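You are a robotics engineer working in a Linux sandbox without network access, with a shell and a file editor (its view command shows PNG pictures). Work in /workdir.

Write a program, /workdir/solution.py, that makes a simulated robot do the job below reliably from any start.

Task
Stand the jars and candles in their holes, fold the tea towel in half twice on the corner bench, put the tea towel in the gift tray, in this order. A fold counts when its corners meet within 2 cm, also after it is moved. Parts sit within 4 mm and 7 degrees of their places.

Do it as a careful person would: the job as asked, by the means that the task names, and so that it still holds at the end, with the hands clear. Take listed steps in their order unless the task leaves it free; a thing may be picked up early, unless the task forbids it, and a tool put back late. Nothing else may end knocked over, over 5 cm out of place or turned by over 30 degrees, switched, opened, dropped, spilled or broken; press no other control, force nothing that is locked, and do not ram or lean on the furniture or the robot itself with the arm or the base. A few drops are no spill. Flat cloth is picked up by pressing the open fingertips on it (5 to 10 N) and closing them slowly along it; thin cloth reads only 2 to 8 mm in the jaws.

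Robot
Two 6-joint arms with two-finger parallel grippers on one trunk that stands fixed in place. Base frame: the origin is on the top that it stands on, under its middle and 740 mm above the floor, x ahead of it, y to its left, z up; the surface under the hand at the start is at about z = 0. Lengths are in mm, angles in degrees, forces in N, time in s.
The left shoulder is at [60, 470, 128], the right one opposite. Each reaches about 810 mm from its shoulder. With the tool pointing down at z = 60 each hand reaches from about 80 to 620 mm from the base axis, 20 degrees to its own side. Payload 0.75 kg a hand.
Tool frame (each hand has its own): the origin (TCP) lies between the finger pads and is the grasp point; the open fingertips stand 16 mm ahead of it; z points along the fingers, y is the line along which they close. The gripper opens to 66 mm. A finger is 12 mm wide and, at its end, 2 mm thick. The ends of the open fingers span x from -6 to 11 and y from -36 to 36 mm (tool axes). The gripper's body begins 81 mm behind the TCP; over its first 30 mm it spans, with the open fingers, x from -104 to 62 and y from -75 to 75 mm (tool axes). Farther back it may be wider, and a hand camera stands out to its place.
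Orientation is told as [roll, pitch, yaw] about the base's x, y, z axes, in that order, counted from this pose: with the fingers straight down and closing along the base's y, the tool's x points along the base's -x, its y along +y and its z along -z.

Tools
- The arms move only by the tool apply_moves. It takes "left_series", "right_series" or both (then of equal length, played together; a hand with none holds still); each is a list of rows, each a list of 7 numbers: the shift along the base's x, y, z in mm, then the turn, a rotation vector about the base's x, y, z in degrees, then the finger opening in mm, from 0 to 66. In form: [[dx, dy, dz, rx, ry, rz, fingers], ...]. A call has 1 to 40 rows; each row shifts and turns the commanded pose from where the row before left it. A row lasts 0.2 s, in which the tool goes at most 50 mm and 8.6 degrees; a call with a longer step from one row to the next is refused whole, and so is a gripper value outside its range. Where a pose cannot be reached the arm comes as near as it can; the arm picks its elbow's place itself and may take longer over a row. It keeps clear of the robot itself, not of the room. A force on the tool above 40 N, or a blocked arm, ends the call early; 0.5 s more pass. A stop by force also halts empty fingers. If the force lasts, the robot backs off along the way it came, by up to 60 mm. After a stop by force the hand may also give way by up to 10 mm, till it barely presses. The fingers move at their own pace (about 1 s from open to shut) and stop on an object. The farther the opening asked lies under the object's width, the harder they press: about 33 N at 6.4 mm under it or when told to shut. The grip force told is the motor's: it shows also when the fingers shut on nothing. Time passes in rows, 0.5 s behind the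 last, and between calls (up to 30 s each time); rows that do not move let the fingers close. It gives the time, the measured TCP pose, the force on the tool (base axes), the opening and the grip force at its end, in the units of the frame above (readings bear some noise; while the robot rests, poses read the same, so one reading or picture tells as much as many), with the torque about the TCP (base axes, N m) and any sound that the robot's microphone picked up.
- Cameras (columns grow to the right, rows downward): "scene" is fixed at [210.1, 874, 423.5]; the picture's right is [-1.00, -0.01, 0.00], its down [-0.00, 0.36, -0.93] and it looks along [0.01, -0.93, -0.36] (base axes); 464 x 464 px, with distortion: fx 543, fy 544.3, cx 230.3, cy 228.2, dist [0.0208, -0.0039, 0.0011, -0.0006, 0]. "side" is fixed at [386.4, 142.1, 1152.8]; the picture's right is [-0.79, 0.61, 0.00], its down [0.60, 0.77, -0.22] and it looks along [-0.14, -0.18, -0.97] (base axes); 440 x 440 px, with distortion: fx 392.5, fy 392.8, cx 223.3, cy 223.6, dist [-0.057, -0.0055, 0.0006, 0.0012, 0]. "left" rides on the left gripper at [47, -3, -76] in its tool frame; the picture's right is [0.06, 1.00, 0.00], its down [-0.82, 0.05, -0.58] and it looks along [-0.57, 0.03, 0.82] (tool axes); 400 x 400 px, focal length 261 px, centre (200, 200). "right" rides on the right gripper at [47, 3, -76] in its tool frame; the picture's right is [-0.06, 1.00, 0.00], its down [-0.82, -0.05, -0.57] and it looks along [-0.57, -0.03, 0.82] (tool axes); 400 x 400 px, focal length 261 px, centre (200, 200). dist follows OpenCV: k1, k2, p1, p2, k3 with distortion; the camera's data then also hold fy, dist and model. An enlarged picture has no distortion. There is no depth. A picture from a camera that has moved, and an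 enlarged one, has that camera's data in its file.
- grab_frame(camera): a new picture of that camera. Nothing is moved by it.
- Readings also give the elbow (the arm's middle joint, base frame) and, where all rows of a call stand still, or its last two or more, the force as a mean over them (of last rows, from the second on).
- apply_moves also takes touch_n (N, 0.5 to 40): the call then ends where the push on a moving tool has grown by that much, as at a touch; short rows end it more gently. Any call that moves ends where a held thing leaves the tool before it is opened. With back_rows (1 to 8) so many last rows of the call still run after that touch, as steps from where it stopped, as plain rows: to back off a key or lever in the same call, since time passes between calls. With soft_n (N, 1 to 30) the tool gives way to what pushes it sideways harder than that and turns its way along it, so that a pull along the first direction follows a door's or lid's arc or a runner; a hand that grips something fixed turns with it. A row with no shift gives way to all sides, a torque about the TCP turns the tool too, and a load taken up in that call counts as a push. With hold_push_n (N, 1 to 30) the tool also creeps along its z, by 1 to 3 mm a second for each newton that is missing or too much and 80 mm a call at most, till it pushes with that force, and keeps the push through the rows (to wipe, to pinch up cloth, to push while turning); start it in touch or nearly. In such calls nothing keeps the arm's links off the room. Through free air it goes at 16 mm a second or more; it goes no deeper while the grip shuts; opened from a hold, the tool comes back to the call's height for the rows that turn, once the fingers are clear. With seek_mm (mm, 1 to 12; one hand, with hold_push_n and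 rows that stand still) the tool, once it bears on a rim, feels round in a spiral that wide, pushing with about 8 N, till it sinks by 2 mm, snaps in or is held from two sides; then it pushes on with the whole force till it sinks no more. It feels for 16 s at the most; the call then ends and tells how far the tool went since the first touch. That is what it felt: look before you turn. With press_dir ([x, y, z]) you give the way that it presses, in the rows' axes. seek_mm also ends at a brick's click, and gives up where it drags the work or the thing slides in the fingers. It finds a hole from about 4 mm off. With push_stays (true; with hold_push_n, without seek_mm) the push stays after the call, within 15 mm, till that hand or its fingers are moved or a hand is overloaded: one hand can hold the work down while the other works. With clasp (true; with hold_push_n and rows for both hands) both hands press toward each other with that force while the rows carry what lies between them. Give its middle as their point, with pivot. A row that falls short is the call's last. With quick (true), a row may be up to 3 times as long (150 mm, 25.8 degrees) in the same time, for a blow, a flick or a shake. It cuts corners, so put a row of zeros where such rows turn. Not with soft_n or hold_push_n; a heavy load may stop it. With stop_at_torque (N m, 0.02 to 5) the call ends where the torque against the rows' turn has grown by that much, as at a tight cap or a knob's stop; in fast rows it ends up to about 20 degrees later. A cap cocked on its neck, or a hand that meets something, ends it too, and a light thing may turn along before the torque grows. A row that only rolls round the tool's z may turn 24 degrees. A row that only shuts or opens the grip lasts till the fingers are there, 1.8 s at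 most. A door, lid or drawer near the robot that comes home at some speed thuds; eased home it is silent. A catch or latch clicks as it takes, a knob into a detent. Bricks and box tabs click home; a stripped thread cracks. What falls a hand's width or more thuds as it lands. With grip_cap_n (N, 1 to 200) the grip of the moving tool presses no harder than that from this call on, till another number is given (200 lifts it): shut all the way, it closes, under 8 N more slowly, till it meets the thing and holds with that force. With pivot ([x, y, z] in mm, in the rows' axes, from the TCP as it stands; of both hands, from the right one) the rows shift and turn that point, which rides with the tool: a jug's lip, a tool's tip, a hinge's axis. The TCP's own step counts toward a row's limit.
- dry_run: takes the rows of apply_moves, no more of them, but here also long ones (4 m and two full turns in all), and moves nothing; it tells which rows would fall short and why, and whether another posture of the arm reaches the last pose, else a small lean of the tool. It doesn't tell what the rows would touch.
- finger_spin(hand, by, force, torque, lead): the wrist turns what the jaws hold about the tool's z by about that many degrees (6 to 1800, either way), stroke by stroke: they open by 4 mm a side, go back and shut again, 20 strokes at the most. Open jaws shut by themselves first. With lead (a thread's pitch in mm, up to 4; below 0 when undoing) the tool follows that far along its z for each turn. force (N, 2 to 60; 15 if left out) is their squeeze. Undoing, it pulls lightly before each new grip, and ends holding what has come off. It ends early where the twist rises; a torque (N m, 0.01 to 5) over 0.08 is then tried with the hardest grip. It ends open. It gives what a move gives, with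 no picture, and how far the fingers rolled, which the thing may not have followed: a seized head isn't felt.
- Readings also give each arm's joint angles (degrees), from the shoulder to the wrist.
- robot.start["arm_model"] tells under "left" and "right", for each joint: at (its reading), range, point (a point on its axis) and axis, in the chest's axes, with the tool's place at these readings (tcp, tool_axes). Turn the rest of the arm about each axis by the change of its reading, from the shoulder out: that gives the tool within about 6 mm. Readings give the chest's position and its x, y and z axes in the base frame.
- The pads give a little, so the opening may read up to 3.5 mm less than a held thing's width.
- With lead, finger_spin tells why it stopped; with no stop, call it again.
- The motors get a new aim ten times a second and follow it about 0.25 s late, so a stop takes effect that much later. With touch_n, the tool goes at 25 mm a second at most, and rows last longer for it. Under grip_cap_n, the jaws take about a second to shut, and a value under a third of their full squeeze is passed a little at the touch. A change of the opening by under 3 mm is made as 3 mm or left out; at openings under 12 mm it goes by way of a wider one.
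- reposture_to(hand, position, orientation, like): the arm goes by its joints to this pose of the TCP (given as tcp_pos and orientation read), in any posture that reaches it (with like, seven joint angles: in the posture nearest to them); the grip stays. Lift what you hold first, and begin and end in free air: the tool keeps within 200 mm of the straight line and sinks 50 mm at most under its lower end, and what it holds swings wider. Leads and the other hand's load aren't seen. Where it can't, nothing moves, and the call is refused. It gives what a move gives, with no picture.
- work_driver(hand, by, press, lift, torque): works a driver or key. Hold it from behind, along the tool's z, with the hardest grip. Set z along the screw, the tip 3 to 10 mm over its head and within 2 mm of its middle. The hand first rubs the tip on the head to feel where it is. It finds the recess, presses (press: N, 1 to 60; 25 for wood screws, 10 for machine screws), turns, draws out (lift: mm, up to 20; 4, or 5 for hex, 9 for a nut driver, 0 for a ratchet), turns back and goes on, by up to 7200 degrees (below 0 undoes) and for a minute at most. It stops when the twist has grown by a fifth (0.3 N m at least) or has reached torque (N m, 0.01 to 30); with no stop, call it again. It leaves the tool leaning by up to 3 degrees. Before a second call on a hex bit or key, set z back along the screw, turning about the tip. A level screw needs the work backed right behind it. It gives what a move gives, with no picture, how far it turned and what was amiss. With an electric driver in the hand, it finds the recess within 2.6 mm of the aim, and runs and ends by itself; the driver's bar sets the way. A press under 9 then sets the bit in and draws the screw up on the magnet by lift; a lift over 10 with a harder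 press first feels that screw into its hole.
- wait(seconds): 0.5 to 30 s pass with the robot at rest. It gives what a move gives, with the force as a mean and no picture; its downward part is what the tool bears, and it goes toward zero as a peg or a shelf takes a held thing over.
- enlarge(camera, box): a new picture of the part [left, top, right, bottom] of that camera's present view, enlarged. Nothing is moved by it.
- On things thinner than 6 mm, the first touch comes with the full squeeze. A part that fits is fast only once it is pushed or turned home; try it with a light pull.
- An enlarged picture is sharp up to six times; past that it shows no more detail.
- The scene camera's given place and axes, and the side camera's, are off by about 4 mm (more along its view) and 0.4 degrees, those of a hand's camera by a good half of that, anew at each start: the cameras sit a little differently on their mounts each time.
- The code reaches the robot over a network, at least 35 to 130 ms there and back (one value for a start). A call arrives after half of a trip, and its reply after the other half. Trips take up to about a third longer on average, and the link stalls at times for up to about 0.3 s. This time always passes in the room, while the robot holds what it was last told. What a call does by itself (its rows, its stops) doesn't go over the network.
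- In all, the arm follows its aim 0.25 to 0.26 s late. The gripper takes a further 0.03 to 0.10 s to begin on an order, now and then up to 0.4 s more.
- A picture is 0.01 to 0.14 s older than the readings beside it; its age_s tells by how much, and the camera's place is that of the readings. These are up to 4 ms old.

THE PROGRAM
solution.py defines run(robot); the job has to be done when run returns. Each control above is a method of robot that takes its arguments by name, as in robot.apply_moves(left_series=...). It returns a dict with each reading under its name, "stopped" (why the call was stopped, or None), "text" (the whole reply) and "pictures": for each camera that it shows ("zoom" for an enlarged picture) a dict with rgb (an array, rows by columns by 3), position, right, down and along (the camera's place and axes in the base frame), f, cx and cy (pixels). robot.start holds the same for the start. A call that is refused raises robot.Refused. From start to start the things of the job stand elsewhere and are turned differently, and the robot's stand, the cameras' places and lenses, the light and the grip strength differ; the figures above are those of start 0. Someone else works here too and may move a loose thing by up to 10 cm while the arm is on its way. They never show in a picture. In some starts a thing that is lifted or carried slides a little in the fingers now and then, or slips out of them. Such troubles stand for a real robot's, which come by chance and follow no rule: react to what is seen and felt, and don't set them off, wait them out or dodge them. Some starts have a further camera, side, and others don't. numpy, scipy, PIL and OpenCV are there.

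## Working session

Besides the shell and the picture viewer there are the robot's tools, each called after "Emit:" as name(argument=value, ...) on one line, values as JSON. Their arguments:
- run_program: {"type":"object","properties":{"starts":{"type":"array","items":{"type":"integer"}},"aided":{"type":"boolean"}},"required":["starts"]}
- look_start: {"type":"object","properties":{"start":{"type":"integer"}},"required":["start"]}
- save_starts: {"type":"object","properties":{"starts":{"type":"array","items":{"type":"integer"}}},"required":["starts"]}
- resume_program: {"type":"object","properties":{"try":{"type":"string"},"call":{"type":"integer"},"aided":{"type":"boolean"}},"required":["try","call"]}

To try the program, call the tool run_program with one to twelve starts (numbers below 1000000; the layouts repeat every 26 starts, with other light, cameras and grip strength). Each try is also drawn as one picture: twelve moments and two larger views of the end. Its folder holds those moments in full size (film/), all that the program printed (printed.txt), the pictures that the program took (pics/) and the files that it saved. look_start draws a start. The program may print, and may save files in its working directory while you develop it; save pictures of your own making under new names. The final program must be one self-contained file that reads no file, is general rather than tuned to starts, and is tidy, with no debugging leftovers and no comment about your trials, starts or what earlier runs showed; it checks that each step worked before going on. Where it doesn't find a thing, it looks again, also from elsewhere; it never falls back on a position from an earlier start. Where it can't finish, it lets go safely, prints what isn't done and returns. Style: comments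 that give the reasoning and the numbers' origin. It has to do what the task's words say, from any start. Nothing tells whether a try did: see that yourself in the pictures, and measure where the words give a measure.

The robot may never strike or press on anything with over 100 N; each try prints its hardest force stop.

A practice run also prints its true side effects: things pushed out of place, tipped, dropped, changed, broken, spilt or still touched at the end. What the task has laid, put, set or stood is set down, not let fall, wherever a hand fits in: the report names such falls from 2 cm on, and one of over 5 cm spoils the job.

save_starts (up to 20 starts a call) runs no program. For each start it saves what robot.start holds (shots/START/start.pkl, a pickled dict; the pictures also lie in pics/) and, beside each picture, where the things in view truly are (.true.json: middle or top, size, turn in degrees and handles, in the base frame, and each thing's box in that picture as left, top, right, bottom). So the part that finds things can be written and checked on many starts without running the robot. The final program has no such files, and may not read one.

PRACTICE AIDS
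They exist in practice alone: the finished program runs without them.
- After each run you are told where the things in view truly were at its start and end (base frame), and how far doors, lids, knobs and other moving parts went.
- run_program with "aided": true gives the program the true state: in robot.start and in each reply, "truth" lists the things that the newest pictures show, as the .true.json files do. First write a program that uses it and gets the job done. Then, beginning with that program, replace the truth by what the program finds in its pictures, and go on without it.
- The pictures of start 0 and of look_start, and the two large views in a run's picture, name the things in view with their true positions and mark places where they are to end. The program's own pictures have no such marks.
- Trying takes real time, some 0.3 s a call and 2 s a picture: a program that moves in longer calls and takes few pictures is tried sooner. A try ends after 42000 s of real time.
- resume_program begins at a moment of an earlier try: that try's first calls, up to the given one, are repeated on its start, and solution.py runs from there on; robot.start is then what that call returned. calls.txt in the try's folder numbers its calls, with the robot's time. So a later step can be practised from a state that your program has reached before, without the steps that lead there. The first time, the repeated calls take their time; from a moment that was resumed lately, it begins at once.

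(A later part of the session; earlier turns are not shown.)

Emit:
run_program(starts=[110,111,112,114,115,116,117,118,119,120])

```text
start 110: the program ran to its end; ended at 1033 s after 599 calls; force stops 0; side effects: none; picture: runs/163_start110/film.png
truly, at the start (base frame, mm): gift tray middle [379.0, -396.0, 12.0], turned -59.0 degrees; jam jar middle [305.0, 254.0, 33.0], turned 93.0 degrees; jam jar middle [442.0, 213.0, 33.0], turned 79.0 degrees; jam jar middle [467.0, 306.0, 33.0], turned -73.0 degrees; beeswax candle middle [336.0, 207.0, 41.0], turned -10.0 degrees; beeswax candle middle [387.0, 246.0, 41.0], turned 18.0 degrees; beeswax candle middle [513.0, 203.0, 35.0], turned -1.0 degrees; tea towel middle [399.0, -33.0, 23.0], its own corners [[426.0, 79.0, 2.0], [349.0, -48.0, 1.0], [391.0, -160.0, 1.0], [483.0, 32.0, 1.0]], 22% lying open; corner bench top [350.0, -72.0, 0.0], turned -90.0 degrees; gift tray top [331.0, -425.0, 6.0], turned -59.0 degrees; plywood goods board middle [380.0, 262.0, 5.0], turned -90.0 degrees; green t-shirt middle [428.0, 460.0, 35.0], its own corners (two of the hem, then the upper outer ends) [[331.0, 439.0, 2.0], [421.0, 425.0, 1.0], [500.0, 389.0, 1.0], [394.0, 558.0, 1.0]], the middle of its top edge [526.0, 499.0, 8.0], 22% lying open
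truly, at the end (base frame, mm): gift tray middle [400.0, -380.0, 12.0], turned -59.0 degrees; jam jar middle [465.0, -253.0, 33.0], turned 10.0 degrees; jam jar middle [543.0, -381.0, 33.0], turned -68.0 degrees; jam jar middle [504.0, -317.0, 33.0], turned 132.0 degrees; beeswax candle middle [453.0, -348.0, 41.0], turned -137.0 degrees; beeswax candle middle [492.0, -412.0, 41.0], turned -101.0 degrees; beeswax candle middle [414.0, -283.0, 41.0], turned -98.0 degrees; tea towel middle [352.0, -408.0, 10.0], its own corners [[343.0, -523.0, 7.0], [346.0, -525.0, 10.0], [338.0, -518.0, 11.0], [348.0, -519.0, 12.0]], 27% lying open; corner bench top [350.0, -72.0, 0.0], turned -90.0 degrees; gift tray top [351.0, -409.0, 6.0], turned -59.0 degrees; plywood goods board middle [380.0, 261.0, 5.0], turned -90.0 degrees; green t-shirt middle [428.0, 460.0, 35.0], its own corners (two of the hem, then the upper outer ends) [[331.0, 439.0, 2.0], [421.0, 425.0, 1.0], [500.0, 389.0, 1.0], [394.0, 558.0, 1.0]], the middle of its top edge [526.0, 499.0, 8.0], 22% lying open

start 111: the program ran to its end; ended at 887 s after 508 calls; force stops 0; side effects: none; picture: runs/163_start111/film.png
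truly, at the start (base frame, mm): gift tray middle [410.0, -368.0, 12.0], turned -85.0 degrees; jam jar middle [321.0, 388.0, 33.0], turned -86.0 degrees; jam jar middle [395.0, 393.0, 33.0], turned -86.0 degrees; jam jar middle [456.0, 390.0, 33.0], turned 130.0 degrees; beeswax candle middle [326.0, 320.0, 41.0], turned -86.0 degrees; beeswax candle middle [393.0, 310.0, 41.0], turned -76.0 degrees; beeswax candle middle [473.0, 330.0, 41.0], turned -86.0 degrees; tea towel middle [447.0, 113.0, 21.0], its own corners [[483.0, 220.0, 1.0], [398.0, 103.0, 1.0], [431.0, -8.0, 1.0], [537.0, 187.0, 2.0]], 19% lying open; corner bench top [350.0, 28.0, 0.0], turned -90.0 degrees; gift tray top [353.0, -373.0, 6.0], turned -85.0 degrees; plywood goods board middle [397.0, 361.0, 5.0], turned -86.0 degrees
truly, at the end (base frame, mm): gift tray middle [411.0, -367.0, 12.0], turned -85.0 degrees; jam jar middle [533.0, -356.0, 33.0], turned 147.0 degrees; jam jar middle [526.0, -281.0, 33.0], turned 153.0 degrees; jam jar middle [539.0, -430.0, 33.0], turned -7.0 degrees; beeswax candle middle [480.0, -436.0, 41.0], turned 167.0 degrees; beeswax candle middle [473.0, -361.0, 41.0], turned 171.0 degrees; beeswax candle middle [466.0, -286.0, 41.0], turned 155.0 degrees; tea towel middle [355.0, -379.0, 10.0], its own corners [[304.0, -483.0, 7.0], [304.0, -483.0, 10.0], [284.0, -466.0, 11.0], [294.0, -469.0, 12.0]], 27% lying open; corner bench top [350.0, 28.0, 0.0], turned -90.0 degrees; gift tray top [354.0, -372.0, 6.0], turned -85.0 degrees; plywood goods board middle [397.0, 361.0, 5.0], turned -86.0 degrees; green t-shirt middle [429.0, 560.0, 35.0], its own corners (two of the hem, then the upper outer ends) [[331.0, 538.0, 2.0], [421.0, 525.0, 1.0], [500.0,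 489.0, 1.0], [394.0, 658.0, 1.0]], the middle of its top edge [526.0, 599.0, 8.0], 22% lying open

start 112: the program ran to its end; ended at 767 s after 447 calls; force stops 0; side effects: none; picture: runs/163_start112/film.png
truly, at the start (base frame, mm): gift tray middle [347.0, -312.0, 12.0], turned -115.0 degrees; jam jar middle [333.0, 283.0, 33.0], turned 133.0 degrees; jam jar middle [399.0, 300.0, 33.0], turned 72.0 degrees; jam jar middle [453.0, 287.0, 33.0], turned -94.0 degrees; beeswax candle middle [323.0, 224.0, 41.0], turned 0.0 degrees; beeswax candle middle [389.0, 210.0, 41.0], turned -2.0 degrees; beeswax candle middle [473.0, 210.0, 41.0], turned 144.0 degrees; tea towel middle [447.0, -21.0, 21.0], its own corners [[468.0, 96.0, 1.0], [390.0, -26.0, 1.0], [425.0, -152.0, 1.0], [524.0, 48.0, 1.0]], 25% lying open; corner bench top [350.0, -72.0, 0.0], turned -90.0 degrees; gift tray top [295.0, -288.0, 6.0], turned -115.0 degrees; plywood goods board middle [377.0, 259.0, 5.0], turned -94.0 degrees; green t-shirt middle [428.0, 460.0, 35.0], its own corners (two of the hem, then the upper outer ends) [[331.0, 439.0, 2.0], [421.0, 425.0, 1.0], [500.0, 389.0, 1.0], [394.0, 558.0, 1.0]], the middle of its top edge [526.0, 499.0, 8.0], 22% lying open
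truly, at the end (base frame, mm): gift tray middle [345.0, -321.0, 12.0], turned -115.0 degrees; jam jar middle [424.0, -441.0, 33.0], turned 57.0 degrees; jam jar middle [456.0, -373.0, 33.0], turned -54.0 degrees; jam jar middle [487.0, -305.0, 33.0], turned 132.0 degrees; beeswax candle middle [370.0, -415.0, 41.0], turned -115.0 degrees; beeswax candle middle [433.0, -279.0, 41.0], turned -96.0 degrees; beeswax candle middle [401.0, -348.0, 41.0], turned 24.0 degrees; tea towel middle [292.0, -299.0, 9.0], its own corners [[196.0, -362.0, 7.0], [197.0, -363.0, 10.0], [197.0, -358.0, 12.0], [205.0, -367.0, 12.0]], 27% lying open; corner bench top [350.0, -72.0, 0.0], turned -90.0 degrees; gift tray top [293.0, -297.0, 6.0], turned -115.0 degrees; plywood goods board middle [377.0, 259.0, 5.0], turned -94.0 degrees; green t-shirt middle [428.0, 460.0, 35.0], its own corners (two of the hem, then the upper outer ends) [[331.0, 439.0, 2.0], [421.0, 425.0, 1.0], [500.0, 389.0, 1.0], [394.0, 558.0, 1.0]], the middle of its top edge [526.0, 499.0, 8.0], 22% lying open

start 114: the program ran to its end; ended at 933 s after 552 calls; force stops 0; side effects: none; picture: runs/163_start114/film.png
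truly, at the start (base frame, mm): gift tray middle [357.0, -174.0, 12.0], turned 144.0 degrees; jam jar middle [311.0, 367.0, 33.0], turned -83.0 degrees; jam jar middle [384.0, 376.0, 33.0], turned -83.0 degrees; jam jar middle [458.0, 396.0, 33.0], turned 84.0 degrees; beeswax candle middle [355.0, 316.0, 41.0], turned -87.0 degrees; beeswax candle middle [416.0, 328.0, 41.0], turned 104.0 degrees; beeswax candle middle [496.0, 300.0, 41.0], turned 111.0 degrees; tea towel middle [421.0, 91.0, 24.0], its own corners [[440.0, 201.0, 1.0], [372.0, 74.0, 3.0], [413.0, -22.0, 1.0], [511.0, 130.0, 22.0]], 18% lying open; corner bench top [350.0, 28.0, 0.0], turned -90.0 degrees; gift tray top [391.0, -128.0, 6.0], turned 144.0 degrees; plywood goods board middle [388.0, 344.0, 5.0], turned -83.0 degrees; green t-shirt middle [429.0, 560.0, 35.0], its own corners (two of the hem, then the upper outer ends) [[331.0, 538.0, 2.0], [421.0, 525.0, 1.0], [500.0, 489.0, 1.0], [394.0, 658.0, 1.0]], the middle of its top edge [526.0, 599.0, 8.0], 22% lying open
truly, at the end (base frame, mm): gift tray middle [354.0, -168.0, 12.0], turned 144.0 degrees; jam jar middle [343.0, -310.0, 33.0], turned 161.0 degrees; jam jar middle [282.0, -267.0, 33.0], turned 179.0 degrees; jam jar middle [222.0, -223.0, 33.0], turned 32.0 degrees; beeswax candle middle [257.0, -175.0, 41.0], turned 177.0 degrees; beeswax candle middle [317.0, -218.0, 41.0], turned -3.0 degrees; beeswax candle middle [378.0, -262.0, 41.0], turned -19.0 degrees; tea towel middle [391.0, -112.0, 10.0], its own corners [[416.0, -225.0, 7.0], [421.0, -224.0, 10.0], [407.0, -222.0, 10.0], [420.0, -221.0, 11.0]], 27% lying open; corner bench top [350.0, 28.0, 0.0], turned -90.0 degrees; gift tray top [387.0, -122.0, 6.0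], turned 144.0 degrees; plywood goods board middle [388.0, 344.0, 5.0], turned -83.0 degrees; green t-shirt middle [429.0, 560.0, 35.0], its own corners (two of the hem, then the upper outer ends) [[331.0, 538.0, 2.0], [421.0, 525.0, 1.0], [500.0, 489.0, 1.0], [394.0, 658.0, 1.0]], the middle of its top edge [526.0, 599.0, 8.0], 22% lying open

start 115: the program ran to its end; ended at 1064 s after 594 calls; force stops 0; side effects: none; picture: runs/163_start115/film.png
truly, at the start (base frame, mm): gift tray middle [280.0, -196.0, 12.0], turned 94.0 degrees; jam jar middle [325.0, 343.0, 33.0], turned -112.0 degrees; jam jar middle [383.0, 365.0, 33.0], turned -84.0 degrees; jam jar middle [456.0, 373.0, 33.0], turned -84.0 degrees; beeswax candle middle [316.0, 289.0, 41.0], turned -84.0 degrees; beeswax candle middle [420.0, 282.0, 41.0], turned -140.0 degrees; beeswax candle middle [474.0, 321.0, 41.0], turned -114.0 degrees; tea towel middle [446.0, 48.0, 22.0], its own corners [[461.0, 158.0, 1.0], [396.0, 45.0, 1.0], [433.0, -62.0, 1.0], [525.0, 94.0, 2.0]], 21% lying open; corner bench top [350.0, 28.0, 0.0], turned -90.0 degrees; gift tray top [337.0, -193.0, 6.0], turned 94.0 degrees; plywood goods board middle [386.0, 333.0, 5.0], turned -84.0 degrees; green t-shirt middle [429.0, 560.0, 35.0], its own corners (two of the hem, then the upper outer ends) [[331.0, 538.0, 2.0], [421.0, 525.0, 1.0], [500.0, 489.0, 1.0], [394.0, 658.0, 1.0]], the middle of its top edge [526.0, 599.0, 8.0], 22% lying open
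truly, at the end (base frame, mm): gift tray middle [281.0, -198.0, 12.0], turned 98.0 degrees; jam jar middle [161.0, -215.0, 33.0], turned -144.0 degrees; jam jar middle [171.0, -289.0, 33.0], turned 113.0 degrees; jam jar middle [151.0, -140.0, 33.0], turned 50.0 degrees; beeswax candle middle [220.0, -207.0, 41.0], turned -160.0 degrees; beeswax candle middle [230.0, -281.0, 41.0], turned 94.0 degrees; beeswax candle middle [210.0, -132.0, 41.0], turned -157.0 degrees; tea towel middle [337.0, -184.0, 10.0], its own corners [[282.0, -283.0, 7.0], [285.0, -287.0, 10.0], [276.0, -277.0, 11.0], [282.0, -283.0, 11.0]], 26% lying open; corner bench top [350.0, 28.0, 0.0], turned -90.0 degrees; gift tray top [338.0, -191.0, 6.0], turned 98.0 degrees; plywood goods board middle [386.0, 333.0, 5.0], turned -84.0 degrees; green t-shirt middle [429.0, 560.0, 35.0], its own corners (two of the hem, then the upper outer ends) [[331.0, 538.0, 2.0], [421.0, 525.0, 1.0], [500.0, 489.0, 1.0], [394.0, 658.0, 1.0]], the middle of its top edge [526.0, 599.0, 8.0], 22% lying open
Stopped: the gift tray is not to be seen. Not done: put the tray back and check it.

start 116: the program ran to its end; ended at 957 s after 562 calls; force stops 0; side effects: none; picture: runs/163_start116/film.png
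truly, at the start (base frame, mm): gift tray middle [368.0, -220.0, 12.0], turned 4.0 degrees; jam jar middle [199.0, 399.0, 33.0], turned -120.0 degrees; jam jar middle [280.0, 408.0, 33.0], turned -42.0 degrees; jam jar middle [363.0, 358.0, 33.0], turned -91.0 degrees; beeswax candle middle [222.0, 319.0, 41.0], turned -86.0 degrees; beeswax candle middle [265.0, 330.0, 41.0], turned 173.0 degrees; beeswax candle middle [333.0, 307.0, 41.0], turned 13.0 degrees; tea towel middle [311.0, 30.0, 23.0], its own corners [[326.0, 149.0, 2.0], [259.0, 16.0, 1.0], [331.0, -81.0, 25.0], [404.0, 91.0, 4.0]], 22% lying open; corner bench top [250.0, 28.0, 0.0], turned -90.0 degrees; gift tray top [371.0, -277.0, 6.0], turned 4.0 degrees; plywood goods board middle [294.0, 360.0, 5.0], turned -86.0 degrees; green t-shirt middle [328.0, 560.0, 35.0], its own corners (two of the hem, then the upper outer ends) [[231.0, 538.0, 2.0], [321.0, 525.0, 1.0], [400.0, 489.0, 1.0], [294.0, 658.0, 1.0]], the middle of its top edge [426.0, 599.0, 8.0], 22% lying open
truly, at the end (base frame, mm): gift tray middle [381.0, -224.0, 12.0], turned 4.0 degrees; jam jar middle [449.0, -98.0, 33.0], turned 167.0 degrees; jam jar middle [299.0, -108.0, 33.0], turned -109.0 degrees; jam jar middle [374.0, -103.0, 33.0], turned 139.0 degrees; beeswax candle middle [303.0, -167.0, 41.0], turned -171.0 degrees; beeswax candle middle [378.0, -162.0, 41.0], turned 72.0 degrees; beeswax candle middle [452.0, -158.0, 41.0], turned -87.0 degrees; tea towel middle [390.0, -283.0, 10.0], its own corners [[295.0, -222.0, 7.0], [296.0, -221.0, 9.0], [292.0, -224.0, 11.0], [288.0, -232.0, 11.0]], 26% lying open; corner bench top [250.0, 28.0, 0.0], turned -90.0 degrees; gift tray top [385.0, -281.0, 6.0],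 turned 4.0 degrees; plywood goods board middle [294.0, 360.0, 5.0], turned -86.0 degrees; green t-shirt middle [328.0, 560.0, 35.0], its own corners (two of the hem, then the upper outer ends) [[231.0, 538.0, 2.0], [321.0, 525.0, 1.0], [400.0, 489.0, 1.0], [294.0, 658.0, 1.0]], the middle of its top edge [426.0, 599.0, 8.0], 22% lying open

start 117: the program ran to its end; ended at 1365 s after 737 calls; force stops 0; side effects: none; picture: runs/163_start117/film.png
truly, at the start (base frame, mm): gift tray middle [319.0, -244.0, 12.0], turned -154.0 degrees; jam jar middle [245.0, 356.0, 33.0], turned -87.0 degrees; jam jar middle [319.0, 360.0, 33.0], turned -87.0 degrees; jam jar middle [393.0, 365.0, 33.0], turned -87.0 degrees; beeswax candle middle [283.0, 295.0, 41.0], turned -66.0 degrees; beeswax candle middle [323.0, 293.0, 41.0], turned -87.0 degrees; beeswax candle middle [417.0, 278.0, 41.0], turned 5.0 degrees; tea towel middle [395.0, -15.0, 25.0], its own corners [[420.0, 90.0, 2.0], [337.0, -25.0, 2.0], [377.0, -139.0, 11.0], [476.0, 23.0, 1.0]], 24% lying open; corner bench top [300.0, -22.0, 0.0], turned -90.0 degrees; gift tray top [293.0, -193.0, 6.0], turned -154.0 degrees; plywood goods board middle [321.0, 328.0, 5.0], turned -87.0 degrees; green t-shirt middle [378.0, 510.0, 35.0], its own corners (two of the hem, then the upper outer ends) [[281.0, 489.0, 2.0], [371.0, 475.0, 1.0], [450.0, 439.0, 1.0], [344.0, 608.0, 1.0]], the middle of its top edge [476.0, 549.0, 8.0], 22% lying open
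truly, at the end (base frame, mm): gift tray middle [322.0, -241.0, 12.0], turned -153.0 degrees; jam jar middle [444.0, -317.0, 33.0], turned 165.0 degrees; jam jar middle [310.0, -385.0, 33.0], turned -134.0 degrees; jam jar middle [377.0, -351.0, 33.0], turned 135.0 degrees; beeswax candle middle [350.0, -297.0, 41.0], turned 107.0 degrees; beeswax candle middle [284.0, -331.0, 41.0], turned 175.0 degrees; beeswax candle middle [417.0, -263.0, 41.0], turned -146.0 degrees; tea towel middle [296.0, -194.0, 10.0], its own corners [[186.0, -173.0, 7.0], [184.0, -176.0, 9.0], [185.0, -173.0, 10.0], [183.0, -182.0, 12.0]], 27% lying open; corner bench top [300.0, -22.0, 0.0], turned -90.0 degrees; gift tray top [297.0, -191.0, 6.0], turned -153.0 degrees; plywood goods board middle [321.0, 328.0, 5.0], turned -87.0 degrees; green t-shirt middle [378.0, 510.0, 35.0], its own corners (two of the hem, then the upper outer ends) [[281.0, 489.0, 2.0], [371.0, 475.0, 1.0], [450.0, 439.0, 1.0], [344.0, 608.0, 1.0]], the middle of its top edge [476.0, 549.0, 8.0], 22% lying open

start 118: the program ran to its end; ended at 771 s after 448 calls; force stops 0; side effects: none; picture: runs/163_start118/film.png
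truly, at the start (base frame, mm): gift tray middle [398.0, -185.0, 12.0], turned -91.0 degrees; jam jar middle [245.0, 411.0, 33.0], turned 108.0 degrees; jam jar middle [330.0, 394.0, 33.0], turned -90.0 degrees; jam jar middle [422.0, 404.0, 33.0], turned 89.0 degrees; beeswax candle middle [254.0, 342.0, 41.0], turned 132.0 degrees; beeswax candle middle [308.0, 346.0, 41.0], turned 11.0 degrees; beeswax candle middle [404.0, 326.0, 41.0], turned -90.0 degrees; tea towel middle [357.0, 10.0, 26.0], its own corners [[371.0, 125.0, 2.0], [305.0, -1.0, 1.0], [381.0, -108.0, 7.0], [449.0, 67.0, 6.0]], 21% lying open; corner bench top [300.0, 28.0, 0.0], turned -90.0 degrees; gift tray top [341.0, -183.0, 6.0], turned -91.0 degrees; plywood goods board middle [330.0, 362.0, 5.0], turned -90.0 degrees
truly, at the end (base frame, mm): gift tray middle [390.0, -187.0, 12.0], turned -97.0 degrees; jam jar middle [501.0, -277.0, 33.0], turned 15.0 degrees; jam jar middle [510.0, -203.0, 33.0], turned 107.0 degrees; jam jar middle [521.0, -128.0, 33.0], turned -43.0 degrees; beeswax candle middle [451.0, -195.0, 41.0], turned 22.0 degrees; beeswax candle middle [441.0, -270.0, 41.0], turned -111.0 degrees; beeswax candle middle [461.0, -121.0, 41.0], turned 152.0 degrees; tea towel middle [329.0, -184.0, 10.0], its own corners [[251.0, -267.0, 7.0], [253.0, -268.0, 10.0], [250.0, -266.0, 11.0], [261.0, -272.0, 11.0]], 26% lying open; corner bench top [300.0, 28.0, 0.0], turned -90.0 degrees; gift tray top [333.0, -179.0, 6.0], turned -97.0 degrees; plywood goods board middle [330.0, 362.0, 5.0], turned -90.0 degrees; green t-shirt middle [378.0, 560.0, 35.0], its own corners (two of the hem, then the upper outer ends) [[281.0, 539.0, 2.0], [371.0, 525.0, 1.0], [450.0, 489.0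, 1.0], [344.0, 658.0, 1.0]], the middle of its top edge [476.0, 599.0, 8.0], 22% lying open

start 119: the program ran to its end; ended at 821 s after 471 calls; force stops 0; side effects: none; picture: runs/163_start119/film.png
truly, at the start (base frame, mm): gift tray middle [385.0, -462.0, 12.0], turned -112.0 degrees; jam jar middle [306.0, 294.0, 33.0], turned -90.0 degrees; jam jar middle [388.0, 305.0, 33.0], turned 83.0 degrees; jam jar middle [420.0, 224.0, 33.0], turned 87.0 degrees; beeswax candle middle [482.0, 265.0, 41.0], turned -106.0 degrees; beeswax candle middle [368.0, 247.0, 41.0], turned 40.0 degrees; beeswax candle middle [466.0, 350.0, 35.0], turned -143.0 degrees; tea towel middle [417.0, -98.0, 22.0], its own corners [[440.0, 14.0, 2.0], [373.0, -111.0, 1.0], [432.0, -214.0, 1.0], [514.0, -32.0, 1.0]], 22% lying open; corner bench top [350.0, -72.0, 0.0], turned -90.0 degrees; gift tray top [332.0, -441.0, 6.0], turned -112.0 degrees; plywood goods board middle [380.0, 262.0, 5.0], turned -90.0 degrees
truly, at the end (base frame, mm): gift tray middle [387.0, -461.0, 12.0], turned -112.0 degrees; jam jar middle [528.0, -437.0, 33.0], turned 155.0 degrees; jam jar middle [472.0, -576.0, 33.0], turned 17.0 degrees; jam jar middle [500.0, -507.0, 33.0], turned 2.0 degrees; beeswax candle middle [473.0, -415.0, 41.0], turned 118.0 degrees; beeswax candle middle [416.0, -554.0, 41.0], turned -87.0 degrees; beeswax candle middle [444.0, -485.0, 41.0], turned 80.0 degrees; tea towel middle [338.0, -445.0, 11.0], its own corners [[273.0, -515.0, 7.0], [241.0, -510.0, 8.0], [239.0, -492.0, 10.0], [244.0, -499.0, 12.0]], 27% lying open; corner bench top [350.0, -72.0, 0.0], turned -90.0 degrees; gift tray top [334.0, -439.0, 6.0], turned -112.0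 degrees; plywood goods board middle [380.0, 262.0, 5.0], turned -90.0 degrees; green t-shirt middle [428.0, 460.0, 35.0], its own corners (two of the hem, then the upper outer ends) [[331.0, 439.0, 2.0], [421.0, 425.0, 1.0], [500.0, 389.0, 1.0], [394.0, 558.0, 1.0]], the middle of its top edge [526.0, 499.0, 8.0], 22% lying open

start 120: the program ran to its end; ended at 977 s after 535 calls; force stops 0; side effects: none; picture: runs/163_start120/film.png
truly, at the start (base frame, mm): gift tray middle [321.0, -162.0, 12.0], turned -94.0 degrees; jam jar middle [277.0, 342.0, 33.0], turned 0.0 degrees; jam jar middle [330.0, 344.0, 33.0], turned -90.0 degrees; jam jar middle [419.0, 352.0, 33.0], turned 56.0 degrees; beeswax candle middle [288.0, 282.0, 41.0], turned -113.0 degrees; beeswax candle middle [347.0, 260.0, 41.0], turned 5.0 degrees; beeswax candle middle [461.0, 228.0, 35.0], turned 69.0 degrees; tea towel middle [380.0, -6.0, 30.0], its own corners [[411.0, 95.0, 2.0], [327.0, -15.0, 1.0], [387.0, -140.0, 25.0], [457.0, 54.0, 1.0]], 22% lying open; corner bench top [300.0, -22.0, 0.0], turned -90.0 degrees; gift tray top [264.0, -158.0, 6.0], turned -94.0 degrees; plywood goods board middle [330.0, 312.0, 5.0], turned -90.0 degrees; green t-shirt middle [378.0, 510.0, 35.0], its own corners (two of the hem, then the upper outer ends) [[281.0, 489.0, 2.0], [371.0, 475.0, 1.0], [450.0, 439.0, 1.0], [344.0, 608.0, 1.0]], the middle of its top edge [476.0, 549.0, 8.0], 22% lying open
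truly, at the end (base frame, mm): gift tray middle [326.0, -156.0, 12.0], turned -96.0 degrees; jam jar middle [448.0, -169.0, 33.0], turned 173.0 degrees; jam jar middle [440.0, -244.0, 33.0], turned 90.0 degrees; jam jar middle [456.0, -94.0, 33.0], turned -74.0 degrees; beeswax candle middle [381.0, -237.0, 41.0], turned 138.0 degrees; beeswax candle middle [388.0, -163.0, 41.0], turned -116.0 degrees; beeswax candle middle [396.0, -88.0, 41.0], turned -43.0 degrees; tea towel middle [263.0, -152.0, 9.0], its own corners [[197.0, -238.0, 7.0], [194.0, -243.0, 9.0], [188.0, -238.0, 10.0], [198.0, -244.0, 11.0]], 27% lying open; corner bench top [300.0, -22.0, 0.0], turned -90.0 degrees; gift tray top [270.0, -151.0, 6.0], turned -96.0 degrees; plywood goods board middle [330.0, 312.0, 5.0], turned -90.0 degrees; green t-shirt middle [378.0, 510.0, 35.0], its own corners (two of the hem, then the upper outer ends) [[281.0, 489.0, 2.0], [371.0, 475.0, 1.0], [450.0, 439.0, 1.0], [344.0, 608.0, 1.0]], the middle of its top edge [476.0, 549.0, 8.0], 22% lying open
```

```bash
cd /workdir; ls; wc -l src/*
```

```text
dev
exp
pics
runs
shots
solution.py
src
src_bak_094
src_bak_111
src_bak_114
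src_bak_119
src_bak_162
src_bak_163
start0
viz
   182 src/10_core.py
    39 src/15_bias.py
   226 src/20_motion.py
   232 src/30_picture.py
   176 src/40_tray.py
   129 src/45_eyes.py
    46 src/50_survey.py
    61 src/52_tray_move.py
   215 src/55_parts_sight.py
   368 src/60_parts.py
   320 src/70_cloth_sight.py
    74 src/72_stack_sight.py
   137 src/75_site.py
   451 src/80_spread.py
   268 src/85_fold.py
   169 src/88_stow.py
    67 src/90_run.py
  3160 total
154: 3/8 (stow skews top layer in 89,91,95,96; 93 elbow turned over -> restore_elbow works, 156)
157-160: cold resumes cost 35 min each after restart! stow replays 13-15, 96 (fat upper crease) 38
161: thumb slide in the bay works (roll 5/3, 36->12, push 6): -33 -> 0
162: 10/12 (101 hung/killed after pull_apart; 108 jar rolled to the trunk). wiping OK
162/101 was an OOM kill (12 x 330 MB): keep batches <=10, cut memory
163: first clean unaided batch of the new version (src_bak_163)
```

```bash
cd /workdir; for s in 111 119 115; do echo == $s; ls runs/163_start$s | head; cat runs/163_start$s/printed.txt | tail -20; ls runs/163_start$s/pics | wc -l; tail -3 runs/163_start$s/calls.txt | cut -c1-300; done
```

```text
== 111
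calls.txt
film
film.png
pics
printed.txt
solution.py
258
506 883.6 s apply_moves
507 883.7 s enlarge
508 887.1 s apply_moves
== 119
calls.txt
film
film.png
pics
printed.txt
solution.py
256
469 818.0 s apply_moves
470 818.0 s enlarge
471 820.6 s apply_moves
== 115
calls.txt
film
film.png
pics
printed.txt
solution.py
Stopped: the gift tray is not to be seen. Not done: put the tray back and check it.
310
592 1061.0 s apply_moves
593 1061.1 s grab_frame
594 1063.5 s apply_moves
```

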